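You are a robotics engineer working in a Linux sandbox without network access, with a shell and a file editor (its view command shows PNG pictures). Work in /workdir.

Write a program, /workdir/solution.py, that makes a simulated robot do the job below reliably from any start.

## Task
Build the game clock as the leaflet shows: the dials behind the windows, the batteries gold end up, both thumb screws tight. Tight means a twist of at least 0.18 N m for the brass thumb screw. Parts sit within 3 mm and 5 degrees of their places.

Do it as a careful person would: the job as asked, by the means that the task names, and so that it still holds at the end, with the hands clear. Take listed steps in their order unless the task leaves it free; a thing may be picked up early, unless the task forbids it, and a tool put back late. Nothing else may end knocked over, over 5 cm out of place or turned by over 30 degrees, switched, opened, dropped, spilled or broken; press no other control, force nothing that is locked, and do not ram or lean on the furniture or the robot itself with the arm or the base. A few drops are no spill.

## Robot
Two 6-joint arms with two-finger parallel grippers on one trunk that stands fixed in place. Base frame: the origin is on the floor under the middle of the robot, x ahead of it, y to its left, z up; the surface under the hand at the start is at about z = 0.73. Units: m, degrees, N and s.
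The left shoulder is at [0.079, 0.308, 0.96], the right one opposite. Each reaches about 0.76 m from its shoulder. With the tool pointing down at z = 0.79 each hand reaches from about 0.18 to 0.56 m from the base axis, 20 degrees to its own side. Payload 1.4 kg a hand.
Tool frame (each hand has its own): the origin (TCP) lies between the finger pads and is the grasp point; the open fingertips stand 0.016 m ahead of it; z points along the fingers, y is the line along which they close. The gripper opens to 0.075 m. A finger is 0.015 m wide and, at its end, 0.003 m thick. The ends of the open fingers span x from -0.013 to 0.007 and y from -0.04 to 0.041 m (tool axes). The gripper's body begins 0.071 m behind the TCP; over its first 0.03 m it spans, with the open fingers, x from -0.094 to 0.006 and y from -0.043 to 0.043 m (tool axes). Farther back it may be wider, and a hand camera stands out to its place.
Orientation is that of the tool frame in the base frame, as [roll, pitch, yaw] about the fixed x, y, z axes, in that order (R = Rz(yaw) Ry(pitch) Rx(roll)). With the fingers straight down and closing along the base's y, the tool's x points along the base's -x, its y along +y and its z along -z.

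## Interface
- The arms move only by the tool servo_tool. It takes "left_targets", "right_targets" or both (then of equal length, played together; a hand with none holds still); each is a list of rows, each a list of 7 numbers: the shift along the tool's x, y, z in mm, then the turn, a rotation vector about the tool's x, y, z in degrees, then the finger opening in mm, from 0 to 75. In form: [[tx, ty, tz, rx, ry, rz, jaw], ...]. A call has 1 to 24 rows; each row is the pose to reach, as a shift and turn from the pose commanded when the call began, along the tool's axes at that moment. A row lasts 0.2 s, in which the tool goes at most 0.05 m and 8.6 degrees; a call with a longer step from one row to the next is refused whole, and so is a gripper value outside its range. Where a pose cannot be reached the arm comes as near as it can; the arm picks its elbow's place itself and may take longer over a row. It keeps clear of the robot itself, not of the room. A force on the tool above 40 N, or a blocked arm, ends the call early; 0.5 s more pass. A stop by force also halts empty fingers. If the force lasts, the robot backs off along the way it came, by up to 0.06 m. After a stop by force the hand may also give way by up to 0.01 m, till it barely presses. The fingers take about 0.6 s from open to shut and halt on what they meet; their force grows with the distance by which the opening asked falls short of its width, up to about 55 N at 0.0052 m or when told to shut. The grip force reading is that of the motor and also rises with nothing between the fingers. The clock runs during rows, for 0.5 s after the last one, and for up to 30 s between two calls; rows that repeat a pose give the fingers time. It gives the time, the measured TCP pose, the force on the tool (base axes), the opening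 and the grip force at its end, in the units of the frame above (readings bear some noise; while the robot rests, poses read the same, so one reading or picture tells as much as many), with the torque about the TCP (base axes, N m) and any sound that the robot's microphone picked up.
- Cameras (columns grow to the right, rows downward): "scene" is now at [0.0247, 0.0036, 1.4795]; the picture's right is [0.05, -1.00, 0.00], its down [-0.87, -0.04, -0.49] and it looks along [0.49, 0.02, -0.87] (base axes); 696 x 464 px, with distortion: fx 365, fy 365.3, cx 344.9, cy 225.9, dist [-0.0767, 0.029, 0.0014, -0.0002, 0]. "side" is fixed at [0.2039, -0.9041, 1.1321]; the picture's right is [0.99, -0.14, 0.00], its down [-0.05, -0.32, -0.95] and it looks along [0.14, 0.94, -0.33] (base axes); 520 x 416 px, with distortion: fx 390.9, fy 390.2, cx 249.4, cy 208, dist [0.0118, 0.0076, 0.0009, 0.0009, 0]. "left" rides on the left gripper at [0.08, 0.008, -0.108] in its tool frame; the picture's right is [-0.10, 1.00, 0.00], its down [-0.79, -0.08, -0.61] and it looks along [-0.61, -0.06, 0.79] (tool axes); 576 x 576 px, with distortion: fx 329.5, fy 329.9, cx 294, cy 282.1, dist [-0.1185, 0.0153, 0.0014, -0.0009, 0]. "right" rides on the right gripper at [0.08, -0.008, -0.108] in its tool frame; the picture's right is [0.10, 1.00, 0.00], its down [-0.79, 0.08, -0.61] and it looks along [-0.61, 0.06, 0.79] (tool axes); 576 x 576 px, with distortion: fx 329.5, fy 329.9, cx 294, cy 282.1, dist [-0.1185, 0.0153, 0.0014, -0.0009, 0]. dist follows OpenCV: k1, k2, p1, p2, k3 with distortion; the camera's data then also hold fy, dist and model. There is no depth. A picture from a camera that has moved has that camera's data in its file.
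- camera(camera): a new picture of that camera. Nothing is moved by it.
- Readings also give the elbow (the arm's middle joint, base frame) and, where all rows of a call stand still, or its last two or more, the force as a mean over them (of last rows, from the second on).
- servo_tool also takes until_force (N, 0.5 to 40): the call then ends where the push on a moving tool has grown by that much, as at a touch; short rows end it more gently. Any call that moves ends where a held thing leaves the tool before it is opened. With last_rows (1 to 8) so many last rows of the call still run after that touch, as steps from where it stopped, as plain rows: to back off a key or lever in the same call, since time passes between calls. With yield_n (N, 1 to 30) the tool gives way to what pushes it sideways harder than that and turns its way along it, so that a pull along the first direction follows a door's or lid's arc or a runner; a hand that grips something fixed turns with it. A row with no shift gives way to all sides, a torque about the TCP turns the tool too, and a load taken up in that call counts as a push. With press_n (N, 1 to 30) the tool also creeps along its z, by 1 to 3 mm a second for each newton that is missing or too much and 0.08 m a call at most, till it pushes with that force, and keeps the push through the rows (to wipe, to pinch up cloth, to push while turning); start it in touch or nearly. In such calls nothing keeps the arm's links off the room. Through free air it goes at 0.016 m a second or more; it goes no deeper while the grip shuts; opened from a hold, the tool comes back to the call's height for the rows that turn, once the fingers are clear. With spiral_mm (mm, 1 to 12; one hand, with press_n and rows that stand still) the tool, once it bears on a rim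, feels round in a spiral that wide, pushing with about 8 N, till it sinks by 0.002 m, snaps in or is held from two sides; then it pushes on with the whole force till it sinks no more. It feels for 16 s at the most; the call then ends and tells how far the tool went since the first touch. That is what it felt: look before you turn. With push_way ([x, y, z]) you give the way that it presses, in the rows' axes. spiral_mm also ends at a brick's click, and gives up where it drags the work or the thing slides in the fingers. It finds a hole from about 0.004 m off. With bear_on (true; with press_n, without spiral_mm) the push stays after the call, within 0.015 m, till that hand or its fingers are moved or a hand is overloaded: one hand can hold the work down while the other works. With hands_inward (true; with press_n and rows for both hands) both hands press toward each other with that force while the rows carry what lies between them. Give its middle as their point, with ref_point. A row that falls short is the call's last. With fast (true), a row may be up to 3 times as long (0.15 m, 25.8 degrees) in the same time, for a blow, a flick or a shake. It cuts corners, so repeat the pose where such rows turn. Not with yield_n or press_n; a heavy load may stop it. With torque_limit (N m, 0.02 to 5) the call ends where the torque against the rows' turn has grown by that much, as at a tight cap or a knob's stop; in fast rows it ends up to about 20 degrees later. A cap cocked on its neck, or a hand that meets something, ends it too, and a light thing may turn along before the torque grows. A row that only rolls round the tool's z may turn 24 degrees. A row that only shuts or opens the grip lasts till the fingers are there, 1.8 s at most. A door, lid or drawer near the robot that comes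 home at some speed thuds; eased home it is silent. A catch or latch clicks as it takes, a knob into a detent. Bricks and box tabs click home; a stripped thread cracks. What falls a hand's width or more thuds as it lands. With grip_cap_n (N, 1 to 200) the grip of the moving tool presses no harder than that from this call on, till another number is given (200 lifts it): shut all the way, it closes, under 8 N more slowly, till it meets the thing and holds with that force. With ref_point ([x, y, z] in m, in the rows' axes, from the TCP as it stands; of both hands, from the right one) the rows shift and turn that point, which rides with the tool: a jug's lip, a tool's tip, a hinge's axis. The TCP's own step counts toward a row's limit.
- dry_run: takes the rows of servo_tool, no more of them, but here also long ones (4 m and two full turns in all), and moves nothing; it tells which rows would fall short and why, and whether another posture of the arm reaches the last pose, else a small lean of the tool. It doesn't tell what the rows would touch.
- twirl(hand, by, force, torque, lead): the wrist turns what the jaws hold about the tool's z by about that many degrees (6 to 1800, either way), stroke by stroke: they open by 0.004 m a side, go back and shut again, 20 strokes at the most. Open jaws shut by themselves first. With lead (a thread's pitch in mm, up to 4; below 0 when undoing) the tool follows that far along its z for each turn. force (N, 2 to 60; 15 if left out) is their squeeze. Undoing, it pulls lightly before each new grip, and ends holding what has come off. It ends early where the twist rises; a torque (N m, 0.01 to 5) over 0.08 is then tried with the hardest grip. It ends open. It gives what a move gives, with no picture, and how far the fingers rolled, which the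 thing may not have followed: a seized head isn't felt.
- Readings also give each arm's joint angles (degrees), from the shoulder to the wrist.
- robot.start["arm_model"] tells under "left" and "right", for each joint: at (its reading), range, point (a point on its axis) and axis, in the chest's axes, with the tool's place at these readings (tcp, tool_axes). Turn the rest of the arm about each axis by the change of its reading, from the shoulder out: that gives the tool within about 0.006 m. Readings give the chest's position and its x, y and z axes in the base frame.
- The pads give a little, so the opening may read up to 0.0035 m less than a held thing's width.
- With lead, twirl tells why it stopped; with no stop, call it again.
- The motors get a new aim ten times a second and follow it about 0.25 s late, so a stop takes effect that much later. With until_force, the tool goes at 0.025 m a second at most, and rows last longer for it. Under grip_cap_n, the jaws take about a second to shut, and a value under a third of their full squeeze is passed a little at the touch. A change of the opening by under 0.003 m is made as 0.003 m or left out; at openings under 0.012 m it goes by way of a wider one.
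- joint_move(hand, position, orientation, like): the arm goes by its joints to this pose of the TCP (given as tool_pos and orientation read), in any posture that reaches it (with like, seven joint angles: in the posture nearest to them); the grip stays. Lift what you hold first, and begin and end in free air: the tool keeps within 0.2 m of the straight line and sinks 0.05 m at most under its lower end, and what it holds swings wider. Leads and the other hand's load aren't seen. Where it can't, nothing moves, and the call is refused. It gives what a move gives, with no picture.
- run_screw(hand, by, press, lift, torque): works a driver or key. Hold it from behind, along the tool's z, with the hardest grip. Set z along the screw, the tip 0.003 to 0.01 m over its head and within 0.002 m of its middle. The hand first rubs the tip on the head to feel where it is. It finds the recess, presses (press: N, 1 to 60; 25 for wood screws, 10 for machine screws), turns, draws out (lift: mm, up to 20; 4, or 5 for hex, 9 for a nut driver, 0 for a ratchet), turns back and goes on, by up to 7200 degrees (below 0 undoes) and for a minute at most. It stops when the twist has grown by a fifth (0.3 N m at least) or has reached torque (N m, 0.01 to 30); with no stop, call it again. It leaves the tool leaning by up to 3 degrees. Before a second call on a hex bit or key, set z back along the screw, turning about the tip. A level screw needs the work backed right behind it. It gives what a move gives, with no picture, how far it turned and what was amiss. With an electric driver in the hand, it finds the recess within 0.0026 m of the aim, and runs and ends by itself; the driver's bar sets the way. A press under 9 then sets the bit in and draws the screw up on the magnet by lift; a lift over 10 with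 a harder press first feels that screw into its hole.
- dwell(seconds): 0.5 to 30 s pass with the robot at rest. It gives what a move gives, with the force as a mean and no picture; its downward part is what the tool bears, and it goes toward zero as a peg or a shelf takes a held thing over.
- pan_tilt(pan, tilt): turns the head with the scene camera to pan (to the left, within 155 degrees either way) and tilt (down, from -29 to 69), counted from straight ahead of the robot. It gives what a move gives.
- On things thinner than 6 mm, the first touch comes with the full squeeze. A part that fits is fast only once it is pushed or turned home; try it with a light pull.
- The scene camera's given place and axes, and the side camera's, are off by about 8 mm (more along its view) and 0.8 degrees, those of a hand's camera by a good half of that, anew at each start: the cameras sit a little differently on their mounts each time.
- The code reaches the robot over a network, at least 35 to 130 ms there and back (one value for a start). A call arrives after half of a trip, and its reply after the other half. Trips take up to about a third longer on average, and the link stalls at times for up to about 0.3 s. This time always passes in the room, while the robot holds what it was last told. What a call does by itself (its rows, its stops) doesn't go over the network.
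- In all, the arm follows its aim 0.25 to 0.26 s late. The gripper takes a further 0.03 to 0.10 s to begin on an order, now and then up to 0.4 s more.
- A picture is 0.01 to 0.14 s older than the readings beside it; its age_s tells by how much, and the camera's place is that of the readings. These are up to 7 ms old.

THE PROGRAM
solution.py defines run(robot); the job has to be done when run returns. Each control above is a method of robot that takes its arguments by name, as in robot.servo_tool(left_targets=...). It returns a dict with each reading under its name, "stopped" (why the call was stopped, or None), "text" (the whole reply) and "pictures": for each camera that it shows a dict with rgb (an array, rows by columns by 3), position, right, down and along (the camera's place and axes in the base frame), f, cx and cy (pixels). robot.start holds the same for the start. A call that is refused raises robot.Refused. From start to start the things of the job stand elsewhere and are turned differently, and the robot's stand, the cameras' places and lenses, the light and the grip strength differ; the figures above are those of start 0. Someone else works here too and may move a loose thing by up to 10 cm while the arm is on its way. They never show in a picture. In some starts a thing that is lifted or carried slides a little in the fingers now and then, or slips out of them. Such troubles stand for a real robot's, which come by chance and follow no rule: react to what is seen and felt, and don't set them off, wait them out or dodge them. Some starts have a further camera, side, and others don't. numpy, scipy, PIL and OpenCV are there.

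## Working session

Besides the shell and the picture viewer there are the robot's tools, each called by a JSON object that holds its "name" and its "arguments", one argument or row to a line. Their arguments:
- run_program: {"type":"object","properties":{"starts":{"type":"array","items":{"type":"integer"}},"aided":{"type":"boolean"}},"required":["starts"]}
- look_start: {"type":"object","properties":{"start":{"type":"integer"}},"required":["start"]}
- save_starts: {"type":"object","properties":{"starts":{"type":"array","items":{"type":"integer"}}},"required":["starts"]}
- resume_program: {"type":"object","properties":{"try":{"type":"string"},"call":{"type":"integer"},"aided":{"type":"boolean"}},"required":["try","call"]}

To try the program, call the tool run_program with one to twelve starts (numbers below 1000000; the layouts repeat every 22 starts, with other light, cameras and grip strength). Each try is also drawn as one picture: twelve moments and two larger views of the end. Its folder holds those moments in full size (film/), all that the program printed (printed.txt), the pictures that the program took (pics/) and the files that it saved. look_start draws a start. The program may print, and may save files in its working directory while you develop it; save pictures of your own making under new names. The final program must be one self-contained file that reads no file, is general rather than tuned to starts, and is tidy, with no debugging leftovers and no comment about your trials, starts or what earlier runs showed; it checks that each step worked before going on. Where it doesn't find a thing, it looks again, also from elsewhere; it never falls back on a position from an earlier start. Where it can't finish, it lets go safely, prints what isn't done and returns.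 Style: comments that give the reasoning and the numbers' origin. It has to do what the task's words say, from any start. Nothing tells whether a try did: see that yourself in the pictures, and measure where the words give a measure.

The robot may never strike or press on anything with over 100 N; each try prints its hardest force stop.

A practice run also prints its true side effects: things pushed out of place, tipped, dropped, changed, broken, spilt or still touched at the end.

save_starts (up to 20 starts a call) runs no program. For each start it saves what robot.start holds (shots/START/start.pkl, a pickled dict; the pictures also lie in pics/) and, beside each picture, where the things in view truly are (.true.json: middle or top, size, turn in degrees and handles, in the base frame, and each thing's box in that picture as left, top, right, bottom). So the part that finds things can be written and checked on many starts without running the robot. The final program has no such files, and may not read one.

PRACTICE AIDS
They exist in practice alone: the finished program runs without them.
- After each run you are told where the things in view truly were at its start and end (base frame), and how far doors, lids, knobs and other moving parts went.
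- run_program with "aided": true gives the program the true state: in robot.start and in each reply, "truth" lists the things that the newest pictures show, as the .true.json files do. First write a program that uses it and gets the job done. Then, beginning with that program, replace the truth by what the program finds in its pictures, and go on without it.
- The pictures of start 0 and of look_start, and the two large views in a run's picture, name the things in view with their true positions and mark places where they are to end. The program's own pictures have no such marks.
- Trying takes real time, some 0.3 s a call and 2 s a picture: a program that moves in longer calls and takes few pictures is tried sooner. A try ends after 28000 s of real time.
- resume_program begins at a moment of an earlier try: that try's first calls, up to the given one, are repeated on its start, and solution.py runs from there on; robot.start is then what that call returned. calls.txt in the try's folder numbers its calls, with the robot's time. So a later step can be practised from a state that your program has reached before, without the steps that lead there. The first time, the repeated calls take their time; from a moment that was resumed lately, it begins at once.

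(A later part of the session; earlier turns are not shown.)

```bash
cd /workdir; cat src/45_arm.py src/55_ground.py src/65_looking.py src/70_grips.py
```

```text
# ------------------------------------------------------------------------ model of an arm

# A finger in the tool frame (mm), measured with the other hand's camera. At each z: the x of
# its slanted far edge and its thickness; the edge near the camera runs straight along z.
FINGER = np.array([(16, -6, 2.5), (0, -19, 4.5), (-12, -30, 7), (-35, -53, 14.5), (-46, -72, 19),
                   (-52, -94, 22), (-59, -94, 25)]) * MM
FINGER_NEAR = 6.5 * MM


def finger(z):
    return (np.interp(-z, -FINGER[:, 0], FINGER[:, k]) for k in (1, 2))


class Arm:
    """Where an arm truly is, from its readings and from the errors found so far.

    The errors come in six groups of six. For each joint: a fixed offset, sag in proportion
    to the hand's lever, play that falls to the side of the last motion, and a drift that
    takes up the rest and is forgotten as the arm moves on. Then the small displacements of
    the arm's base and of the camera on its mount.
    """
    # The pitch and the lean of the wrist give the most: about 2 degrees for 0.3 m of lever.
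    USUAL = np.array([[0] * 6, (0, 0.3, 0.1, 2.0, 2.4, 0), (-0.15, 0, 0, 0, -0.03, 0)] + [[0] * 6] * 3) * DEG
    DOUBT = np.r_[np.array([0.8, 0.8, 0.8, 2, 2, 2, 0.01, 0.3, 0.3, 0.7, 0.9, 1.5,
                            0.08, 0.05, 0.05, 0.08, 0.1, 0.1, 0.12, 0.12, 0.12, 0.2, 0.2, 0.2]) * DEG,
                  np.sqrt(np.diag(spread(1, (0.15, 0.15, 0.01)))), np.sqrt(np.diag(spread(5, 0.5)))]

    def __init__(self, name, slot, start):
        self.name, self.slots = name, slice(slot, slot + 36)
        points = np.add(start["arm_model"][name]["point"], start["chest position"])
        self.base = pose(p=np.round((*points[0, :2], points[1, 2]), 3))
        self.errors, self.side, self.q = self.USUAL.copy(), np.zeros(6), None
        self.read(start)
        picture = start["pictures"][name]
        axes = Rotation.from_matrix(np.c_[picture["right"], picture["down"], picture["along"]])
        self.mount = inv(chain(self.base, self.q)[-1]) @ pose(axes.as_matrix(), picture["position"])
        self.lens, self.exposure, self.gauged = Lens(picture), PAINT["table"][1], []

    def read(self, reply):
        """Takes the motors' angles from the tool's pose, which is given more finely than they."""
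        R = Rotation.from_euler("xyz", reply[self.name + "_orientation"], degrees=True).as_matrix()
        q = solve(self.base, pose(R, reply[self.name + "_tool_pos"]))
        if np.isnan(q).any():
            mirror = -1 if self.name == "left" else 1
            q = (np.delete(reply[self.name + "_joint angles"], 2) - (0, 0, 90, 90, 90, 0)) * DEG
            q *= (mirror, 1, 1, 1, -mirror, -mirror)
        self.q, self.width = q, max(reply[self.name + "_width"], 0)

    def lever(self, q):
        frames = chain(self.base, q)
        return levers(frames, apply(frames[-1], (-0.04, 0, -0.1)), -Z / 0.3)

    def bend(self, q, side):
        offset, sag, play, drift = self.errors[:4]
        return offset + sag * self.lever(q) + play * side + drift

    def frames(self, q=None, side=0):
        """The true frames at these motor angles, or as the arm stands."""
        if q is None:
            q, side = self.q, self.side
        return chain(self.base @ nudge(self.errors[4]), q + self.bend(q, side))

    def tool(self, q=None, side=0):
        return self.frames(q, side)[-1]

    def angles(self, tool, side=0):
        """The motor angles that bring the tool to these true poses."""
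        q = solve(self.base @ nudge(self.errors[4]), tool)
        known = np.nan_to_num(q)
        return q - self.bend(known - self.errors[0], side)

    def eye(self):
        return self.mount @ nudge(self.errors[5])

    def camera(self):
        return self.tool() @ self.eye()

    def sway(self, camera=False):
        """The motion of the tool or the camera, in base axes, for each of the errors."""
        J = jacobian(self.frames())
        return np.hstack([J, J * self.lever(self.q), J * self.side, J, adjoint(self.base),
                          adjoint(self.camera()) * camera])

    def mask(self, width, margin):
        """The pixels that the hand covers; below the fingers' roots nothing is of use."""
        mask = np.zeros(self.lens.size[::-1], np.uint8)
        for side in (-1, 1):
            rings = [[(x, side * (width / 2 + y), z) for x in (far, FINGER_NEAR) for y in (0, thick)]
                     for z, far, thick in FINGER]
            rings = self.lens.project(apply(inv(self.eye()), np.array(rings))).round().astype(np.int32)
            for pair in zip(rings, rings[1:]):
                hull = cv2.convexHull(np.vstack(pair))
                cv2.fillConvexPoly(mask, hull, 1)
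                cv2.polylines(mask, [hull], True, 1, 2 * margin + 1)
        root = self.lens.project(apply(inv(self.eye()), (FINGER_NEAR, 0, FINGER[-1, 0])))
        mask[int(root[1]) - 15:] = mask[:3] = mask[:, :3] = mask[:, -3:] = 1
        return mask > 0

    def finger_marks(self, T):
        """The outline of the fingertips, as marks for View.align; T is the tool in the camera."""
        z = np.linspace(14, -10, 13) * MM
        far, thick = finger(z)
        points, across = [], []
        for side in (-1, 1):
            outer = np.c_[0 * z + FINGER_NEAR, side * (self.width / 2 + thick), z]
            inner = np.c_[far, 0 * z + side * self.width / 2, z]
            tip = np.array([FINGER_NEAR, side * (self.width / 2 + FINGER[0, 2] / 2), FINGER[0, 0]])
            lines = [(outer, side * Y), (tip + np.outer(np.linspace(-0.4, 0.4, 5), Y * MM), Z)]
            for line, outward in lines + [(inner, -side * Y)] * (self.width > 0.03):
                way = unit(np.cross(line - inv(T)[:3, 3], np.gradient(line, axis=0)))
                points.append(line)
                across.append(way * np.sign(way @ outward)[:, None])
        points = np.vstack(points)
        step = PAINT_MIX[COLOURS.index("table")] - PAINT_MIX[COLOURS.index("dark")]
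        return points, np.vstack(across), step + 0 * points, np.zeros(len(points), bool)
class Ground:
    """A map of the table in 1 cm cells: where its top was seen, and where something unknown."""
    CELL, CORNER, SIZE = 0.01, np.array([-0.2, -1.2]), (140, 240)

    def __init__(self, arms):
        cells = self.CORNER + grid(*map(np.arange, self.SIZE)) * self.CELL
        self.points = np.c_[cells, np.full(len(cells), TABLE)]
        self.reach = np.min([norm(cells - arm.base[:2, 3]) for arm in arms], 0).reshape(self.SIZE)
        self.bare, self.strange, self.under = np.zeros((3, *self.SIZE), np.uint8)
        # Where the arms stand at the start, and round their feet, there is no wall.
        self.stood = np.zeros(self.SIZE, bool)
        for arm in arms:
            for centre, radius in [*zip(*arm_spheres(arm.frames())), (arm.base[:3, 3], 0.15),
                                   (arm.camera()[:3, 3], 0.02), (arm.tool()[:3, 3], 0.04)]:
                self.stood |= (norm(cells - centre[:2]) < radius + 0.02).reshape(self.SIZE)
        self.settle()

    def record(self, labels, lens, camera, things):
        """labels: a picture's, with the known things blanked. things: those just seen."""
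        seen = apply(inv(camera), self.points)
        label = np.where(norm(seen) < 0.8, lookup(labels, lens.project(seen)), UNSEEN).reshape(self.SIZE)
        self.bare |= label == COLOURS.index("table")
        self.strange += (label != COLOURS.index("table")) & (label != UNSEEN) & (self.strange < 2)
        for thing in things:
            cells = (apply(thing.pose(), thing.shape.body)[:, 1::-1] - self.CORNER[::-1]) / self.CELL
            cv2.fillConvexPoly(self.under, cv2.convexHull(cells.round().astype(np.int32)), 1)
        self.settle()

    def settle(self):
        """Works out how far each cell lies inside the table, from walls and from the unknown.

        A room is convex, so there is no wall within the hull of all that is known to be free.
        The leaflet stands behind the parts, 0.3 m high. So beyond the near half metre, a low
        hand keeps to where table or a part was seen, or to gaps in that under 9 cm wide.
        """
        def hull(mask):
            filled = np.zeros(self.SIZE, np.uint8)
            if mask.any():
                cv2.fillConvexPoly(filled, cv2.convexHull(cv2.findNonZero(mask)), 1)
            return filled

        def opened(mask, size):
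            return cv2.morphologyEx(mask.astype(np.uint8), cv2.MORPH_OPEN, np.ones((size, size)))

        top, unknown = hull(opened(self.bare, 3)), 1 - (self.bare | self.under)
        tall = cv2.dilate(opened(unknown, 9), np.ones((5, 5))) & unknown & (self.reach > 0.52)
        self.inside, self.room, self.free, self.apart = (
            cv2.distanceTransform(a, cv2.DIST_L2, 5) * self.CELL - self.CELL
            for a in (top, hull(top | self.stood), 1 - tall, 1 - opened(unknown, 3)))

    def at(self, layer, points):
        return lookup(layer, (points[..., 1::-1] - self.CORNER[::-1]) / self.CELL)
# -------------------------------------------------------------------------------- looking

class Scout:
    """Chooses where to look from, out of a pool of postures whose camera faces downward."""

    def __init__(self, world, hands):
        self.world, self.hands, self.pool = world, hands, {}
        for hand in hands:
            # Swing, shoulder, elbow, the hand's pitch, its lean and its roll.
            q = world.rng.uniform((-100, -25, -65, -70, -50, -112), (100, 85, 60, 30, 50, 112), (20000, 6)) * DEG
            q[:, 3] -= q[:, 1] + q[:, 2]
            T = hand.arm.tool(q)
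            x, y, z = T[:, :3, 3].T
            self.pool[hand] = q[(room(q) > 5 * DEG) & (x > 0.15) & (z > TABLE + 0.06) & (z < TABLE + 0.42) &
                                (np.hypot(x - hand.arm.base[0, 3], y - hand.arm.base[1, 3]) > 0.18) &
                                ((T @ hand.arm.eye())[:, 2, 2] < -0.3)]
        ground = world.ground
        cells = ground.points.reshape(*ground.SIZE, 3)[::3, ::3]
        self.spots = cells[(ground.reach[::3, ::3] < 0.85) & (cells[..., 0] > 0.1)] + 0.015 * Z
        self.covered = np.zeros(len(self.spots))

    def postures(self, hand):
        """Those of the pool that keep wrist and camera off the walls."""
        ground, q = self.world.ground, self.pool[hand]
        frames = hand.arm.frames(q)
        points = np.stack([frames[3], frames[-1], frames[-1] @ hand.arm.eye()])[..., :3, 3]
        return q[ground.at(ground.room, points).min(0) > 0.08]

    def quality(self, hand, q, points, scene=None):
        """How well points show from postures: 1 from 0.3 m straight above, 0 if not at all."""
        arm = hand.arm
        cameras = arm.tool(q) @ arm.eye()
        seen = apply(inv(cameras), points)
        shows = ~lookup(cv2.dilate(arm.mask(hand.jaw, 15).astype(np.uint8), np.ones((41, 41))) > 0,
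                        arm.lens.project(seen))
        for camera, rays, clear in zip(cameras, seen, shows) if scene else ():
            rays = rays[clear]
            depth = cast([(shape, inv(camera) @ T) for shape, T in scene], rays / rays[:, 2:])[0]
            clear[clear] = depth > rays[:, 2]
        distance = norm(seen)
        steep = np.clip((cameras[:, None, 2, 3] - points[:, 2]) / distance * 1.4, 0, 1)
        return shows * steep * 0.3 / np.maximum(distance, 0.15)

    def go(self, hand, q, scores, floor, clearance=0.025):
        """Takes a hand to the best of these postures that it can get to. Returns that one."""
        order = np.argsort(-scores)[:40]
        order = order[scores[order] > 0]
        if not len(order):
            return None
        low = hand.spheres(hand.arm, q[order], hand.jaw)
        fine = (low[0][..., 2] - low[1]).min(1) > TABLE + floor
        fine &= hand.clearance(q[order], carried=hand.burden()) > clearance
        for i in order[fine][:4]:
            if hand.route(hand.arm.q, q[i], hand.burden()):
                hand.travel(q[i])
                return q[i]
        return None

    def forget(self, point, radius):
        """Takes the table round a point as not yet seen."""
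        self.covered[norm((self.spots - point)[:, :2]) < radius] = 0

    def sweep(self, hand, worth=1.0):
        """Takes the picture that shows the most of the table not yet seen. Returns its gain."""
        world, ground = self.world, self.world.ground
        beyond = (ground.at(ground.inside, self.spots) < 0) * ground.at(ground.strange, self.spots)
        # Where no table shows and no part is known, there is something to be made out.
        riddle = (ground.at(ground.apart, self.spots) < 0.01) & (ground.at(ground.inside, self.spots) > 0.02) & \
            (ground.at(ground.reach, self.spots) < 0.72)
        want = worth * (0.25 ** (self.covered + beyond) + 2 * riddle * 0.6 ** self.covered)
        q = world.rng.permutation(self.postures(hand))[:1000]
        # Until all is known, the hand stays well above the tallest part.
        q = q[hand.arm.tool(q)[:, 2, 3] > TABLE + 0.19]
        effort = 1 + 0.1 * np.abs(q - hand.arm.q).max(1)
        q = q[np.argsort(-(np.minimum(self.quality(hand, q, self.spots), 1) ** 2 @ want) / effort)[:40]]
        tall = [(t.shape, t.pose()) for t in world.named("case", "movement")]
        gains = np.minimum(self.quality(hand, q, self.spots, tall), 1) ** 2
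        if self.go(hand, q, gains @ want / (1 + 0.1 * np.abs(q - hand.arm.q).max(1)), 0.16) is None:
            return 0
        hand.look()
        gain = np.minimum(self.quality(hand, hand.arm.q[None], self.spots, tall)[0], 1) ** 2
        self.covered += gain
        return gain @ want

    def inspect(self, hand, thing, distance=0.2, rate=None):
        """Looks at a thing from near by, from another side than the last time if possible."""
        world, arm = self.world, hand.arm
        points = apply(thing.pose(), thing.shape.skin[::len(thing.shape.skin) // 25])
        q = self.postures(hand)
        way = (arm.tool(q) @ arm.eye())[:, :3, 3] - thing.middle()
        near = np.exp(-(np.log(norm(way) / (distance + 0.6 * thing.shape.radius)) / 0.45) ** 2)
        near *= rate(unit(way)) if rate else np.clip(
            angle_between(way, arm.camera()[:3, 3] - thing.middle()) / (35 * DEG), 0.3, 1) * unit(way)[:, 2] ** 0.5
        order = np.argsort(-np.nan_to_num(near) * (self.quality(hand, q, points[::4]) > 0).mean(1) ** 3)[:40]
        others = [(t.shape, t.pose()) for t in world.things if t is not thing and t.kind != "pane"]
        share = (self.quality(hand, q[order], points, others) > 0).mean(1)
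        scores = near[order] * share ** 3 * (share > 0.5) / (1 + 0.1 * np.abs(q[order] - arm.q).max(1))
        if self.go(hand, q[order], scores, 0.03) is None:
            return False
        hand.look()
        return thing.seen == world.pictures
# ------------------------------------------------------------------------ grips and seats

# Where each kind may be pinched: a point on it (mm), the line of closing, the width there (mm)
# and what speaks against that place. The later ones serve when a part has fallen over.
PINCHES = {
    "case": [((0, 0, 86), X, 12, 0), ((0, 33, 97), Y, 6, 1), ((0, -33, 97), Y, 6, 1)],
    "pane": [((x, 0, 79), Y, 3, abs(x) / 100) for x in (-74, -40, 0, 40, 74)],
    "movement": [((0, 10, 70.5), X, 13.8, 0), ((0, 10, 70.5), Y, 9.8, 0.3), ((0, 0, 54), Y, 29.6, 1),
                 ((-22, 0, 54), Y, 29.6, 1), ((22, 0, 54), Y, 29.6, 1), ((0, 0, 32), X, 64, 2)],
    "battery": [((0, 0, 44), Y, 13.6, 0), ((0, 0, 25), Y, 13.6, 1)],
    "rocker": [((x, 0, z), line, width, abs(x) / 60) for x in (-36, -18, 18, 36)
               for z, line, width in ((5, Y, 12.2), (4, Z, 8))],
    "top": [((0, 0, 19), Y, 13, 0), ((0, 0, 19), X, 34, 0.3)],
    "black plunger": [((0, 0, 34), Y, 23.8, 0)],
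    "white plunger": [((0, 0, 34), Y, 23.8, 0)],
    "screw": [((0, 0, 26), Y, 23.6, 0)],
}
PAD = 12 * MM  # the point of the tool's z, 4 mm behind the fingertips, that goes to a pinch
WIDE, NARROW = 16 * MM, 7 * MM  # how much wider than the part the fingers come and leave


class Grips:
    """All grips of a kind: the tool's pose on the part, the width, and a cost; and the pose and
    the opening with which the tool comes to it.

    The pane often stands too far out for fingers that are square to it. Fingers that come
    askew turn it, with its light holder, as they shut; 30 degrees would be out of place.
    """

    def __init__(self, kind):
        rows = []
        skews = np.array([0, -11, 11, -22, 22] if kind == "pane" else [0]) * DEG
        for point, line, width, cost in PINCHES[kind]:
            point, width = np.array(point) * MM, width * MM
            # A round part looks the same from the other side, so one side will do for it.
            for y in (line,) if kind in ROUND else (line, -line):
                z = -Z if line is not Z else Y
                for tilt, back, skew in grid(np.arange(-18, 18) * 10 * DEG, np.array([0, 2.5]) * MM, skews):
                    T = pose(np.c_[np.cross(y, z), y, z] @ about(Y, tilt)) @ pose(p=-(PAD + back) * Z)
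                    rows.append((shifted(T, point), width, cost + back / (5 * MM) + abs(skew) / (7 * DEG),
                                 pose(about(Z, skew), point) @ T, width + WIDE + 0.04 * abs(skew)))
        tool, width, cost, approach, opening = map(np.array, zip(*rows))
        free = np.min([nearest(apply(T, hand_points(w)), HAND_RADII, [(SHAPES[kind], np.eye(4))], 2 * MM)
                       for T, w in ((tool, width + NARROW), (approach, opening))], 0) > MM
        self.tool, self.width, self.cost, self.approach, self.opening = (
            a[free] for a in (tool, width, cost, approach, opening))


def workable(tools):
    """Grips that can come and go straight up: closing about level, fingers not level."""
    return (np.abs(tools[..., 2, 1]) < 0.4) & (tools[..., 2, 2] < -0.3)


class Seat:
    """A part's place in the case, and heights of its foot on the way there (mm): inside, where
    it can only slide on down; mouth, where it meets the tight opening; over, clear of all."""

    def __init__(self, kind, x, y, z, inside, mouth, over):
        self.kind, self.local, self.thing = kind, pose(p=np.array([x, y, z]) * MM), None
        self.inside, self.mouth, self.over = ((height - z) * MM for height in (inside, mouth, over))
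        self.poses = alike(kind, self.local)
        self.drop = self.cost = None
        self.twist = 0.0  # of a screw, as measured (N m)

    def misfit(self, case, thing):
        """How far a thing is from this seat: shift and turn in the case's axes."""
        return gap(self.local, like(self.kind, inv(case.pose()) @ thing.pose(), self.local))

    def prepare(self, grips, scene):
        """How far above the seat each grip has to let go, so that the fingers clear the scene."""
        tools = self.poses[:, None] @ grips.tool
        widths = np.broadcast_to(grips.width + NARROW, tools.shape[:2])
        self.drop = np.full(tools.shape[:2], np.inf)
        left = workable(tools) & (np.abs(tools[..., 2, 1]) < 0.01)
        for drop in np.linspace(0, self.inside, int(self.inside / (3 * MM)) + 2):
            points = apply(shifted(tools[left], drop * Z), hand_points(widths[left]))
            free = nearest(points, HAND_RADII, scene, 3 * MM) > 2 * MM
            self.drop[left] = np.where(free, drop, np.inf)
            left[left] = ~free
        self.cost = self.drop / 0.03 + (angle_between(tools[..., :3, 2], -Z) / (45 * DEG)) ** 2


def seats(grips):
    """The leaflet's steps 2 to 6. Seen from the windows, -x is on the left."""
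    steps = [Seat("pane", 0, -28, 12, 50, 104, 112),
             *both(lambda s: [Seat("movement", s * 43, -10, 16, 40, 74, 112)]),
             Seat("rocker", 0, 0, 92, 97.5, 102, 112),
             *both(lambda s: [Seat("battery", s * 43, 19.3, 46, 67, 74, 112)]),
             Seat("top", 0, 0, 98, 101, 104, 116),
             Seat("black plunger", -43, 0, 100, 108, 118.7, 134),
             Seat("white plunger", 43, 0, 100, 108, 118.7, 134),
             *both(lambda s: [Seat("screw", s * 95, 0, 101.5, 105, 110.4, 122)])]
    for i, seat in enumerate(steps):
        seat.prepare(grips[seat.kind], [(SHAPES["case"], np.eye(4))] + [(SHAPES[s.kind], s.local) for s in steps[:i]])
    return steps
```

```bash
cd /workdir; cat src/50_world.py
```

```text
# ---------------------------------------------------------------------------------- world

class Thing:
    """A part or a holder. Its pose counts from its parent: the base, an arm's tool or a thing."""

    def __init__(self, kind, slot, local):
        self.kind, self.shape, self.slots = kind, SHAPES[kind], slice(slot, slot + 6)
        self.local, self.parent = local, None
        self.belief = 0  # grows with each sighting, falls when it is missed in plain view
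        self.facing = 0  # evidence that it is not turned end for end
        self.seen = -1  # the number of the last picture that showed it
        self.hidden = False  # the last picture could not tell
        self.play = None  # how it may have slid in the fingers or stuck above its seat (covariance)
        self.failures = []  # poses of the tool in which it could not be gripped

    def pose(self):
        if self.parent is None:
            return self.local
        return (self.parent.tool() if isinstance(self.parent, Arm) else self.parent.pose()) @ self.local

    def place(self, parent, T):
        self.parent, self.local, self.play = parent, np.eye(4), None
        self.local = inv(self.pose()) @ T

    def root(self):
        """The arm that carries it, by itself or on something else; None if it stands."""
        return self.parent.root() if isinstance(self.parent, Thing) else self.parent

    def middle(self):
        return apply(self.pose(), self.shape.middle)


class Fit:
    """A shape fitted to a picture, with its pose in the camera; see View.align and View.check."""

    def __init__(self, *results):
        self.motion, self.matrix, self.vector, self.support, self.agree, self.spill, self.share = results
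        self.pose = self.score = None


# Scores of fits run up to 1: one that needs no second thought, one that will do for a new
# thing, and one that will do for a thing where it was expected.
SURE, FRESH, GOOD = 0.8, 0.72, 0.62
UNIQUE = ("case", "closed case", "top", "pane holder")


class World:
    """All that is known: a Kalman filter over the arms' errors and the things' poses."""
    ROOM = 40  # things, with some to spare for false ones

    def __init__(self, start):
        self.arms = [Arm("left", 0, start), Arm("right", 36, start)]
        self.things, self.pictures = [], 0
        self.case = None  # the one that is built on, once that is settled
        self.sought = set(SHAPES) - {"closed case"}  # the kinds that may lie on the table
        self.P = np.diag(np.r_[Arm.DOUBT, Arm.DOUBT, np.zeros(6 * self.ROOM)] ** 2)
        self.ground, self.rng = Ground(self.arms), np.random.default_rng(0)

    # -- the filter

    def sway(self, owner, camera=False):
        """The motion of a tool, a camera or a thing, in base axes, for each error."""
        M = np.zeros((6, len(self.P)))
        if isinstance(owner, Arm):
            M[:, owner.slots] = owner.sway(camera)
        elif owner is not None:
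            M = self.sway(owner.parent)
            M[:, owner.slots] += adjoint(owner.pose())
        return M

    def update(self, H, matrix, vector):
        """Takes in information (matrix, vector) on the motion H @ errors."""
        PH = self.P @ H.T
        gain = PH @ np.linalg.inv(np.eye(len(H)) + matrix @ H @ PH)
        change = gain @ vector
        self.P -= gain @ matrix @ PH.T
        self.P = (self.P + self.P.T) / 2
        for arm in self.arms:
            arm.errors += change[arm.slots].reshape(6, 6)
        for thing in self.things:
            thing.local = thing.local @ nudge(change[thing.slots])

    def moved(self, arm, travel):
        """Forgets an arm's drift after so much joint travel; it holds for about 30 degrees."""
        keep = np.exp(-travel / (30 * DEG))
        drift = np.arange(18, 24) + arm.slots.start
        arm.errors[3] *= keep
        self.P[drift] *= keep
        self.P[:, drift] *= keep
        self.P[drift, drift] += (1 - keep ** 2) * Arm.DOUBT[18:24] ** 2

    def doubt(self, thing, covariance, frame=None):
        """A covariance of motions in this frame, or about a thing's middle, in the thing's axes."""
        A = adjoint(inv(thing.pose()) @ (pose(p=thing.middle()) if frame is None else frame))
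        return A @ covariance @ A.T

    def unsettle(self, thing, covariance, frame=None):
        self.P[thing.slots, thing.slots] += self.doubt(thing, covariance, frame)

    def attach(self, thing, parent):
        """Gives a thing a new parent where it is, and carries the errors over."""
        T = thing.pose()
        H = adjoint(inv(T)) @ (self.sway(thing) - self.sway(parent))
        self.P[thing.slots] = H @ self.P
        self.P[:, thing.slots] = self.P @ H.T
        thing.place(parent, T)

    def reset(self, thing, T, covariance, parent=None, frame=None):
        """Starts a thing's estimate anew at pose T."""
        thing.place(parent, T)
        self.P[thing.slots] = self.P[:, thing.slots] = 0
        self.unsettle(thing, covariance, frame)

    def add(self, kind, T, covariance, parent=None):
        used = {thing.slots.start for thing in self.things}
        thing = Thing(kind, min(set(range(72, len(self.P), 6)) - used), T)
        self.things.append(thing)
        self.reset(thing, T, covariance, parent)
        return thing

    def forget(self, thing):
        for child in self.children(thing):
            self.forget(child)
        self.things.remove(thing)

    def children(self, parent):
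        return [thing for thing in self.things if thing.parent is parent]

    def named(self, *kinds):
        return sorted((t for t in self.things if t.kind in kinds), key=lambda t: -t.belief)

    def obstacles(self, *without):
        """(shape, pose) of everything that is not in a hand."""
        return [(t.shape, t.pose()) for t in self.things if t.root() not in without + tuple(self.arms)
                and t not in without and t.parent not in without]

    # -- pictures

    def scene(self, arm, without=None):
        """What can hide something from an arm's camera, in that camera's axes."""
        back = inv(arm.camera())
        return [(t.shape, back @ t.pose()) for t in self.things if t is not without and t.kind != "pane"]

    def other_arm(self, arm):
        """The pixels that the other arm covers in this arm's picture."""
        other = next(a for a in self.arms if a is not arm)
        frames = other.frames()
        centres, radii = arm_spheres(frames)
        seen = apply(inv(arm.camera()), np.vstack([apply(frames[-1], hand_points(other.width)), centres]))
        mask, pixels = np.zeros(arm.lens.size[::-1], np.uint8), arm.lens.project(seen)
        sizes = (np.r_[HAND_RADII, radii] + 3 * MM) * arm.lens.f[0] / np.maximum(seen[:, 2], 0.02)
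        for pixel, size in zip(pixels[seen[:, 2] > 0.02], sizes[seen[:, 2] > 0.02]):
            cv2.circle(mask, pixel.round().astype(int).tolist(), int(size) + 1, 1, -1)
        return mask > 0

    def gauge(self, arm, view):
        """Finds the camera's place on its mount from the fingertips, when table is behind them."""
        T = inv(arm.eye())
        if sum(abs(width - arm.width) < 0.02 for width in arm.gauged) >= 2 or self.children(arm):
            return
        pixels = arm.lens.project(apply(T, arm.finger_marks(T)[0]))
        behind = lookup(view.colours, pixels[:, None] + grid((-20, 0, 20), (-25, -10)))
        if np.mean(behind == COLOURS.index("table")) < 0.65 or \
                np.mean(np.isin(behind, (COLOURS.index("table"), COLOURS.index("dark")))) < 0.97:
            return
        H = adjoint(inv(arm.tool())) @ (self.sway(arm) - self.sway(arm, True))
        found = view.align(arm.finger_marks, T, H @ self.P @ H.T + spread(0.05, 0.02), self.rng)
        if found and found[3] > 0.8:
            self.update(H, *found[1:3])
            arm.gauged.append(arm.width)

    def trial(self, arm, view, shape, T, prior, others):
        """Fits a shape near pose T (base frame) to a picture. None if the picture can't tell."""
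        T = inv(arm.camera()) @ T
        found = view.align(lambda at: view.marks(shape, at, others), T, prior, self.rng)
        if found is None:
            return None
        fit = Fit(*found, *view.check(shape, T @ nudge(found[0]), others))
        fit.pose = T @ nudge(fit.motion)
        fit.score = fit.support - 2 * max(fit.spill - 0.02, 0) - max(0.55 - fit.agree, 0)
        fit.score -= max(fit.motion @ np.linalg.solve(prior, fit.motion) - 20, 0) / 40
        return fit

    def relation(self, arm, thing):
        """The motion of a thing against an arm's camera, in its own axes, for each error."""
        return adjoint(inv(thing.pose())) @ (self.sway(thing) - self.sway(arm, True))

    def sight(self, arm, view, thing, extra=0):
        H = self.relation(arm, thing)
        others = self.scene(arm, thing)
        fit = self.trial(arm, view, thing.shape, thing.pose(), H @ self.P @ H.T + spread(0.05, 0.02) + extra, others)
        self.note(arm, view, thing.kind, fit, "old")  # DEV
        return fit

    def accept(self, arm, thing, fit):
        """Takes in a fit's edges, unless they contradict what has been learnt since it began."""
        H, now = self.relation(arm, thing), gap(thing.pose(), arm.camera() @ fit.pose)
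        vector = fit.vector + fit.matrix @ (now - fit.motion)
        prior = H @ self.P @ H.T + spread(0.05, 0.02)
        motion = np.linalg.solve(fit.matrix + np.linalg.inv(prior), vector)
        if motion @ np.linalg.solve(prior, motion) + (motion - now) @ fit.matrix @ (motion - now) > 40:
            return False
        self.update(H, fit.matrix, vector)
        thing.seen, thing.belief = self.pictures, min(thing.belief + 1, 4)
        return True

    def turn_over(self, arm, view, case):
        """The case fits its outline either way round; its windows and wells tell which is right."""
        others = self.scene(arm, case)
        for sign, turned in ((1, np.eye(4)), (-1, HALF_TURN)):
            T = inv(arm.camera()) @ case.pose() @ turned
            points, across, step, plain = view.marks(case.shape, T, others)
            x, y, z = points.T / MM
            # The windows' rims, and the wells and the edge of the block that they are in.
            own = (y < -36.5) | (np.abs(z - 74) < 0.5) & (y > 5) & (y < 28) & (np.abs(x) > 12)
            if own.any():
                pixels, normals, _ = view.slopes(T, points[own], across[own])
                strength = view.crossings(pixels, normals, step[own], plain[own], 1.5)[1].max(1)
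                case.facing += sign * np.sum(strength - 0.25) / 20
        if case.facing < 0:
            case.facing *= -1
            self.flip(case)

    def slacks(self, kind, T, view, blob):
        """The doubts about a new thing's pose, each with its handicap. It lies flat on the
        table, or else it leans or stands on another thing that it touches."""
        tilt = 2 if kind == "screw" else 0.3 if kind in ROUND else 0.1
        yield 0, spread((30, 30, 0.15 + tilt / 5), (tilt, tilt, 10))
        points = apply(T, SHAPES[kind].body)
        beside = lookup(view.labels, blob[::len(blob) // 300 + 1, None] + grid((-4, 4), (-4, 4)))
        if kind in PINCHES and kind != "case" and (np.mean(beside == COLOURS.index("pine")) > 0.03 or any(
                t.shape.distance(apply(inv(t.pose()), points)).min() < 3 * MM
                for t in self.children(None) if t.kind != kind and t.shape.radius > 0.04)):
            yield 0.12, spread((30, 30, 6), (12, 12, 10))

    def unexplained(self, arm, view, margin=3):
        """A picture's labels without the things that are known to be there."""
        labels = view.labels.copy()
        for thing in self.things:
            if thing.kind != "pane" and (thing.seen == self.pictures or thing.root() or thing.hidden):
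                labels[view.outline(thing.shape, inv(arm.camera()) @ thing.pose(), margin)] = UNSEEN
        return labels

    def blobs(self, arm, labels, colour):
        """The pixels of each patch of a colour that has a part's size and stands on the table."""
        mask = cv2.morphologyEx((labels == COLOURS.index(colour)).astype(np.uint8), cv2.MORPH_OPEN, np.ones((2, 2)))
        count, blobs, boxes, _ = cv2.connectedComponentsWithStats(mask)
        for i in 1 + np.argsort(-boxes[1:count, 4])[:10]:
            left, top, width, height, area = boxes[i]
            window = np.s_[max(top - 6, 0):top + height + 6, max(left - 6, 0):left + width + 6]
            inside = (blobs[window] == i).astype(np.uint8)
            rim = labels[window][cv2.dilate(inside, np.ones((11, 11))) > cv2.dilate(inside, np.ones((5, 5)))]
            # Pictures of the parts on the leaflet have white all round; a tab has its movement.
            ground = np.isin(rim, [COLOURS.index(c) for c in ("table", "dark")[:1 + (colour == "red")]])
            blob = np.argwhere(inside)[:, ::-1] + (window[1].start, window[0].start)
            way = arm.camera()[:3, :3] @ arm.lens.rays(blob.mean(0))[0]
            depth = (TABLE + 0.03 - arm.camera()[2, 3]) / min(way[2], -1e-3)
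            size = area * (depth / arm.lens.f[0] / MM) ** 2
            if area >= 14 and ground.mean() > 0.12 and depth * norm(way) < 0.75 and \
                    SIZES[colour][0] < size < SIZES[colour][1]:
                yield blob

    def discover(self, arm, view, colour, doubtful):
        """Tries the kinds that this colour stands for on each blob that nothing explains.

        doubtful: the fits of known things that were only fair; a new guess has to beat them.
        """
        kinds = [kind for kind in SIGNS[colour] if kind in self.sought]
        labels = self.unexplained(arm, view)
        for blob in self.blobs(arm, labels, colour) if kinds else ():
            if np.mean(lookup(labels, blob) == UNSEEN) > 0.5:
                continue
            # The usual way of lying comes first, unless another fits clearly better.
            guesses = sorted(((score * (0.85 if n else 1), T, kind, n)
                              for kind in kinds for n, rest in enumerate(RESTING[kind])
                              for score, T in view.guess(kind, rest, colour, blob, labels, arm.camera(), self.rng)),
                             key=lambda guess: -guess[0])
            best = None
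            for score, T, kind, lie in guesses[:4]:
                if score < max(0.3 * len(blob), 0.7 * guesses[0][0]):
                    break
                shape = SHAPES[kind]
                rivals = [t for t in self.children(None) if t.seen < self.pictures and t.kind in SIGNS[colour]
                          and norm(t.middle() - apply(T, shape.middle)) < 0.025 + 0.3 * shape.radius
                          and (t is not self.case or t.kind == kind)]
                others = [(t.shape, inv(arm.camera()) @ t.pose()) for t in self.things
                          if t.kind != "pane" and t not in rivals and t.parent not in rivals]
                for handicap, slack in self.slacks(kind, T, view, blob):
                    fit = self.trial(arm, view, shape, T, self.pinned(arm, shape, T, slack), others)
                    self.note(arm, view, kind, fit, f"new{lie} {handicap}")  # DEV
                    if fit and fit.share > (0.75 if colour == "pine" else 0.4) and \
                            not self.collides(shape, arm.camera() @ fit.pose):
                        fit.score -= handicap + 0.08 * (lie > 0) + 0.3 * max(0.9 - fit.share, 0)
                        if best is None or fit.score > best[0].score:
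                            best = fit, kind, T, slack, rivals
            if best and best[0].score > max([FRESH] + [doubtful[t].score + 0.05 for t in best[4] if t in doubtful]):
                thing = self.admit(arm, *best)
                labels[view.outline(thing.shape, inv(arm.camera()) @ thing.pose(), 3)] = UNSEEN

    def pinned(self, arm, shape, T, slack):
        """The doubt about a guess, in its own axes: its blob fixes it across the line of sight."""
        middle, slots = apply(T, shape.middle), np.s_[arm.slots, arm.slots]
        A, H = adjoint(inv(T) @ pose(p=middle)), adjoint(inv(T)) @ arm.sway(True)
        sideways = adjoint(inv(pose(swing(Z, middle - arm.camera()[:3, 3]), middle)) @ T)[:2]
        sideways /= 2 * MM + 0.04 * shape.radius
        return np.linalg.inv(np.linalg.inv(A @ slack @ A.T + H @ self.P[slots] @ H.T) + sideways.T @ sideways)

    def collides(self, shape, T):
        inner = apply(T, shape.skin - shape.normal * 3 * MM)
        return any(np.mean(t.shape.distance(apply(inv(t.pose()), inner)) < 0) > 0.15
                   for t in self.things if t.seen == self.pictures)

    def admit(self, arm, fit, kind, T, slack, rivals):
        """Takes in a new sighting. If that kind is missed near by, it is the same thing, moved."""
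        gone = [t for t in self.children(None) if t.seen < self.pictures and t.kind == kind and
                (kind in UNIQUE or not t.hidden) and norm(t.middle() - apply(T, SHAPES[kind].middle)) < 0.13]
        thing = next((t for t in rivals + gone if t.kind == kind), None)
        if thing is None:
            if len(self.things) > self.ROOM - 3:
                self.forget(min(self.children(None), key=lambda t: t.belief))
            thing = self.add(kind, T, slack)
            if kind == "pane holder" and "pane" in self.sought:
                # The pane stands 15 mm deep in the slot, which leaves it a little play.
                self.add("pane", shifted(T, 5 * MM * Z), spread((0.6, 0.6, 0.1), (0.8, 0.8, 0.2)), thing)
        else:
            backward = T[:3, 0] @ thing.pose()[:3, 0] < 0
            self.reset(thing, T, slack)
        self.accept(arm, thing, fit)
        if thing in rivals + gone and backward and kind in UNIQUE:
            self.flip(thing)
        for rival in rivals:
            if rival is not thing:
                self.forget(rival)
        return thing

    def flip(self, thing):
        """Turns a thing's estimate end for end."""
        A = adjoint(HALF_TURN)
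        thing.local = thing.local @ HALF_TURN
        self.P[thing.slots] = A @ self.P[thing.slots]
        self.P[:, thing.slots] = self.P[:, thing.slots] @ A.T

    def digest(self, arm, picture):
        """Takes in a picture of an arm's camera, made where the arm now stands."""
        self.pictures += 1
        view = View(picture, arm.lens, arm.exposure)
        arm.exposure = view.exposure
        self.gauge(arm, view)
        view.hide(arm.mask(arm.width, 3 if arm.gauged else 18) | self.other_arm(arm))
        # What shows whole and plainly fixes the camera first; the rest is then sought closely.
        doubtful = {}
        for share in (0.75, 0.15):
            for thing in sorted(self.things, key=lambda t: (t.kind == "pane", -t.shape.radius)):
                if thing.seen < self.pictures and (share > 0.5 or thing in doubtful):
                    fit = self.sight(arm, view, thing)
                    thing.hidden = fit is None or fit.share < 0.5
                    if fit and not (fit.share > share and fit.score > SURE and self.accept(arm, thing, fit)):
                        doubtful[thing] = fit
        for thing, fit in doubtful.items():
            if thing.play is not None and thing.seen < self.pictures:
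                wider = self.sight(arm, view, thing, thing.play)
                if wider and wider.score > max(fit.score + 0.1, GOOD):
                    self.P[thing.slots, thing.slots] += thing.play
                    doubtful[thing] = wider
        for colour in SIGNS:
            self.discover(arm, view, colour, doubtful)
        for thing, fit in doubtful.items():
            if thing in self.things and thing.seen < self.pictures:
                if fit.share > 0.4 and fit.score > GOOD:
                    self.accept(arm, thing, fit)
                elif fit.share > 0.6 and fit.agree < 0.2 and (
                        not isinstance(thing.parent, Thing) or thing.parent.seen == self.pictures):
                    thing.belief = max(thing.belief - 2, 0)
        for thing in self.named("case"):
            if thing.seen == self.pictures and not self.children(thing):
                self.turn_over(arm, view, thing)
        for thing in self.children(None):
            if thing.belief <= 0 and thing is not self.case:
                self.forget(thing)
        self.ground.record(self.unexplained(arm, view, 5), arm.lens, arm.camera(),
                           [t for t in self.children(None) if t.seen == self.pictures])
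        return view

    def note(self, *a):  # DEV
        pass  # DEV
```

```bash
cd /workdir; cat src/60_motion.py
```

```text
# ----------------------------------------------------------------------------- collisions

def shut_hand():
    """The hand as spheres (x, y, z, radius) in the tool frame, the fingers as points; and the
    side to which each moves when the hand opens."""
    points = []
    for z in np.array([16, 12, 8, 4, 0, -6, -12, -20, -28, -35, -46, -52, -62]) * MM:
        far, thick = finger(z)
        count = int((FINGER_NEAR - far) / (5 * MM if z > -0.015 else 10 * MM)) + 2
        points.append(grid(np.linspace(far, FINGER_NEAR, count), (-thick, -1e-6, 1e-6, thick), [z], [0]))
    # Body, motor, and the camera on its stalk; each a few mm larger than it is.
    body = grid(np.linspace(-82, -5, 5), np.linspace(-36, 36, 5), [-85], [17])
    rest = [(-44, 0, -110, 37), (-44, 0, -140, 37), (-44, 0, -166, 42), (-85, 0, -100, 17),
            (90, 0, -120, 25), (55, 0, -125, 18), (20, 0, -120, 20)]
    spheres = np.vstack(points + [body * MM, np.array(rest) * MM])
    return spheres[:, :3], spheres[:, 3], np.outer(np.sign(spheres[:, 1]) * (spheres[:, 3] == 0), Y)


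HAND, HAND_RADII, HAND_SIDES = shut_hand()


def hand_points(width):
    return HAND + np.multiply.outer(np.divide(width, 2), HAND_SIDES)


def arm_spheres(frames):
    """The motor that stands out from the wrist, then upper arm and forearm, as spheres:
    centres (..., n, 3) and radii."""
    joints = [F[..., :3, 3] for F in frames]
    share = np.linspace(0, 1, 6)[:, None]
    links = [joints[j][..., None, :] * (1 - share) + joints[j + 1][..., None, :] * share for j in (1, 2)]
    centres = np.concatenate([apply(frames[4], [(0.072, 0, 0)])] + links, -2)
    return centres, np.r_[0.042, np.tile(np.linspace(0.048, 0.056, 6), 2)]


def nearest(points, radii, scene, cap):
    """For each row of spheres (n, m, 3): its least distance from (shape, pose) pairs, up to cap."""
    least = np.full(len(points), cap)
    for shape, T in scene:
        rows, cols = np.nonzero(norm(points - apply(T, shape.middle)) < shape.radius + radii + cap)
        local = apply(inv(T), points[rows, cols])
        near = (np.abs(local - shape.middle) - (shape.high - shape.middle)).max(-1) < radii[cols] + cap
        np.minimum.at(least, rows[near], shape.distance(local[near]) - radii[cols[near]])
    return least


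# The slab that the arms stand on and their feet, as far out as dry_run finds the robot's body.
STAND = Shape([box("dark", (-300, 160), (-520, 520), (700, 905))]
              + both(lambda s: [rod("dark", 105, (905, 1000), (60, s * 300))]))


class Hand:
    """Moves one arm, and knows what is in its way."""
    # Friction holds each joint back by about this much; both ways are learnt as it moves.
    BAND = np.array([0.25, 0.8, 0.55, 0.5, 0.45, 0.35]) * DEG
    STIFFNESS = np.array([80, 80, 80, 30, 10, 10.0])  # N m / rad, from the sag under the case

    def __init__(self, robot, world, arm):
        self.robot, self.world, self.arm = robot, world, arm
        self.other = next(a for a in world.arms if a is not arm)
        self.lag = np.array([-self.BAND, self.BAND])
        self.jaw, self.load, self.home = arm.width, 0.0, arm.q.copy()
        self.span = 0.0  # the opening that was read when it gripped what it holds
        self.sync()

    def held(self):
        return next(iter(self.world.children(self.arm)), None)

    def lost_hold(self):
        """The fingers have closed further, to under half: what they held is gone."""
        return self.held() is not None and self.arm.width < self.span / 2

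    # -- what is in the way

    def spheres(self, arm, q, width, carried=None):
        frames = arm.frames(q)
        load = apply(carried[1], carried[0].body) if carried else np.zeros((0, 3))
        centres, radii = arm_spheres(frames)
        points = apply(frames[-1], hand_points(width)), apply(frames[-1], load), centres
        return np.concatenate(points, -2), np.r_[HAND_RADII, np.zeros(len(load)), radii]

    def clearance(self, q, width=None, carried=None, scene=None, cap=0.03, alone=False):
        """The least distance from the surroundings, up to cap, at each of the postures q.

        carried: (shape, pose in the tool) of what the hand holds. scene: (shape, pose) pairs.
        alone: as if the other arm were parked.
        """
        world = self.world
        if scene is None:
            scene = world.obstacles()
        points, radii = self.spheres(self.arm, q, self.jaw if width is None else width, carried)
        height = points[..., 2] - TABLE - radii
        aside = np.maximum(world.ground.at(world.ground.free, points) - radii, height - 0.3)
        walls = world.ground.at(world.ground.room, points) - radii
        # The fingertips may come as near to the table as a low part needs them to.
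        least = np.minimum(np.min([height + 3 * MM * (radii == 0), aside, walls], (0, 2)),
                           nearest(points, radii, scene, cap))
        least = np.minimum(least, nearest(points[:, :-12:3], radii[:-12:3], [(STAND, np.eye(4))], cap))
        if not alone:
            theirs, sizes = self.spheres(self.other, self.other.q, self.other.width)
            # Every fifth point will do, with 15 mm to spare.
            a, b = (np.flatnonzero((r > 0) | (np.arange(len(r)) % 5 == 0)) for r in (radii, sizes))
            apart = norm(points[:, a, None] - theirs[b]) - radii[a, None] - sizes[b] - 0.015
            least = np.minimum(least, apart.min((1, 2)))
        return np.where(room(q) > 0, least, -1)

    def burden(self):
        thing = self.held()
        return thing and (thing.shape, thing.local)

    # -- moving

    def take(self, reply):
        """Takes in the readings of a reply."""
        for arm in self.world.arms:
            before = arm.q
            arm.read(reply)
            self.world.moved(arm, norm(arm.q - before))
        self.reply = reply
        self.log("read", reply)  # DEV

    def sync(self):
        """Commands the pose that is read. Rows count from the command, which is never told."""
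        # Close to its own body the robot refuses; a posture a little nearer to home will do.
        for share in (0, 0.05, 0.15, 0.4):
            self.aim, self.push = self.arm.q + share * (self.home - self.arm.q), np.zeros(6)
            T = chain(self.arm.base, self.aim)[-1]
            angles = Rotation.from_matrix(T[:3, :3]).as_euler("xyz", degrees=True)
            try:
                return self.take(self.robot.joint_move(hand=self.arm.name, position=T[:3, 3].tolist(),
                                                       orientation=angles.tolist()))
            except self.robot.Refused:
                continue
        raise Trouble(f"the {self.arm.name} arm is stuck")

    def send(self, aims, **options):
        """Commands these joint angles in turn, a row each, as poses of the tool."""
        rows = [self.aim]
        for aim in aims:
            step = gap(*chain(self.arm.base, np.array([rows[-1], aim]))[-1])
            count = int(max(norm(step[:3]) / 0.04, norm(step[3:]) / (7.5 * DEG))) + 1
            rows += list(np.linspace(rows[-1], aim, count + 1)[1:])
        for first in range(0, len(rows) - 1, 24):
            part = np.array(rows[first:first + 25])
            poses = chain(self.arm.base, part)[-1]
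            targets = np.c_[gap(poses[0], poses[1:]) / np.repeat((MM, DEG), 3),
                            np.full(len(part) - 1, min(self.jaw / MM, 75))]
            self.aim = part[-1]
            try:
                self.take(self.robot.servo_tool(**{self.arm.name + "_targets": targets.tolist()}, **options))
                reason = self.reply["stopped"] or "out of reach" * ("out of reach" in self.reply["text"])
            except self.robot.Refused as refusal:
                reason = str(refusal)
            if reason:
                self.sync()
                raise Stopped(f"the {self.arm.name} arm was stopped: {reason}")

    def follow(self, path, free=True, **options):
        """Takes the motors along a path, aiming ahead by friction's lag and the load's sag.

        Returns how far the joints ended short. In free air the lags are corrected by that.
        """
        path, pushes, last = np.array(path), [], self.arm.q
        if room(path).min() < -DEG:
            raise Trouble(f"a move is out of the {self.arm.name} arm's reach")
        for q in path:
            self.push = np.clip(self.push + (q - last) / (0.1 * DEG), -1, 1)
            pushes.append(self.push)
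            last = q
        frames = chain(self.arm.base, path)
        sag = levers(frames, frames[-1][:, :3, 3], -Z * self.load) / self.STIFFNESS
        lags = self.lag.mean(0) + np.array(pushes) * np.diff(self.lag, axis=0) / 2
        # The shoulder's friction grows with its load: by half of the usual for each 0.25 m.
        lags[:, 1] *= 0.3 + 0.6 * self.arm.lever(path)[:, 1]
        aims = path - sag + lags
        self.send(list(aims) + [aims[-1]], **options)
        short = path[-1] - self.arm.q
        self.arm.side = np.where(np.abs(self.push) > 0.99, self.push, self.arm.side)
        if free:
            self.learn(short)
        self.log("follow", path[-1], self.aim, self.push, self.arm.q, self.load, free)  # DEV
        return short

    def learn(self, short, gain=0.35):
        self.lag += gain * np.clip(short, -DEG, DEG) * (np.outer((-1, 1), self.push) > 0.99)

    def grip(self, width, **options):
        """Opens or shuts the fingers; the arm keeps its aim."""
        if abs(width - self.jaw) > 0.5 * MM:
            self.jaw = width
            self.send([self.aim] * 3, **options)

    def straight(self, start, end, step=4 * MM):
        """Motor angles along a straight line of the tool, between two true poses."""
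        way = gap(start, end)
        count = int(max(norm(way[:3]) / step, norm(way[3:]) / (step * 5))) + 1
        return self.arm.angles(start @ nudge(np.outer(np.arange(1, count + 1) / count, way)), self.arm.side)

    def glide(self, end, step=6 * MM, free=True):
        """Moves the tool straight to a true pose."""
        return self.follow(self.straight(self.arm.tool(), end, step), free)

    def raised(self, q, lift):
        """A posture with the hand about so much higher: straight up if possible, else by
        leaning the upper arm back, which always is."""
        T = self.arm.tool(q)
        inward = unit((self.arm.base[:3, 3] - T[:3, 3]) * (1, 1, 0))
        for slant in (0, 0.5, 1):
            higher = self.arm.angles(shifted(T, lift * (Z + slant * inward)))
            if room(higher) > 2 * DEG:
                return higher
        return q - np.eye(6)[1] * lift / norm((T[:3, 3] - self.arm.base[:3, 3])[:2])

    def route(self, start, goal, carried):
        """Corner postures of a free way between two postures, or None.

        If it can, the way keeps 25 mm clear, except near its ends, where it may begin as tight
        as the ends themselves; and it passes above the tallest part (0.11 m), since someone
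        may have moved one.
        """
        ends = self.clearance(np.array([start, goal]), carried=carried)
        tips = self.arm.tool(np.array([start, goal]))[:, :3, 3]
        known = {}

        def clear(a, b, floor, margin):
            q = np.linspace(a, b, int(np.abs(b - a).max() / (2.5 * DEG)) + 3)
            away = self.arm.tool(q)[:, None, :3, 3] - tips
            if ((away[..., 2] < 0.8 * norm(away[..., :2]) - 0.02).all(1) & (away[:, 0, 2] + tips[0, 2] < floor)).any():
                return False
            if (key := a.tobytes() + b.tobytes()) not in known:
                known[key] = self.clearance(q, carried=carried)
            need = np.minimum((np.minimum(ends, 0.4 * margin) + 8 * margin * norm(away)).min(1), margin)
            return (known[key] > need - 2 * MM).all()

        lifts = (0, 0.04, 0.09, 0.14, 0.2)
        ups, downs = ([self.raised(q, lift) if lift else q for lift in lifts] for q in (start, goal))
        for rule in ((TABLE + 0.13, 0.025), (TABLE + 0.13, 0.012), (0, 0.012), (0, 0.006)):
            for i, j in sorted(np.ndindex(5, 5), key=lambda ij: sum(ij) + 0.1 * max(ij)):
                corners = [start, ups[i], downs[j], goal]
                if all(clear(*corners[k:k + 2], *rule) for k in (1, 0, 2)):
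                    return corners[1 + (i == 0):3] + [goal] * (j > 0)
        return None

    def travel(self, goal):
        """Goes to a posture by a free way, easing into each corner."""
        if room(goal) < 0:
            raise Trouble(f"a place is out of the {self.arm.name} arm's reach")
        corners = self.route(self.arm.q, goal, self.burden())
        if corners is None:
            raise Trouble(f"the {self.arm.name} arm finds no free way")
        path = [self.arm.q]
        for corner in corners:
            poses = self.arm.tool(np.linspace(path[-1], corner, 9))
            steps = gap(poses[:-1], poses[1:])
            pace = 0.6 if self.load > 3 else 1
            count = int(max(norm(steps[:, :3]).sum() / 0.03, norm(steps[:, 3:]).sum() / (6 * DEG)) / pace) + 3
            ease = np.interp(np.arange(1, count + 1), np.arange(count + 1), np.r_[0, np.cumsum(
                np.minimum(np.minimum(np.arange(1, count + 1), np.arange(count, 0, -1)), 3))])
            path += list(path[-1] + np.outer(ease / ease[-1], corner - path[-1]))
        if np.abs(self.follow(path[1:])).max() > 4 * DEG:
            self.sync()
            raise Trouble(f"the {self.arm.name} arm did not get where it was sent")

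    def rise(self, lift):
        """Backs off upward, as the hand came."""
        self.follow(np.linspace(self.arm.q, self.raised(self.arm.q, lift), int(lift / 0.01) + 2)[1:], free=False)

    def park(self):
        """Takes the arm out of the way: drawn in, high, and as far to its side as there is room."""
        rests = np.array([(np.sign(self.arm.base[1, 3]) * aside, -15, 5, -10, 0, 0)
                          for aside in (45, 30, 15, 0)]) * DEG
        rest = rests[np.argmax(self.clearance(rests, carried=self.burden(), alone=True) > 0.025)]
        if np.abs(self.arm.q - rest).max() > 5 * DEG:
            self.travel(rest)

    def look(self):
        picture = self.robot.camera(camera=self.arm.name)["pictures"][self.arm.name]
        self.log("look", picture)  # DEV
        return self.world.digest(self.arm, picture)

    def log(self, *a):  # DEV
        pass  # DEV
```

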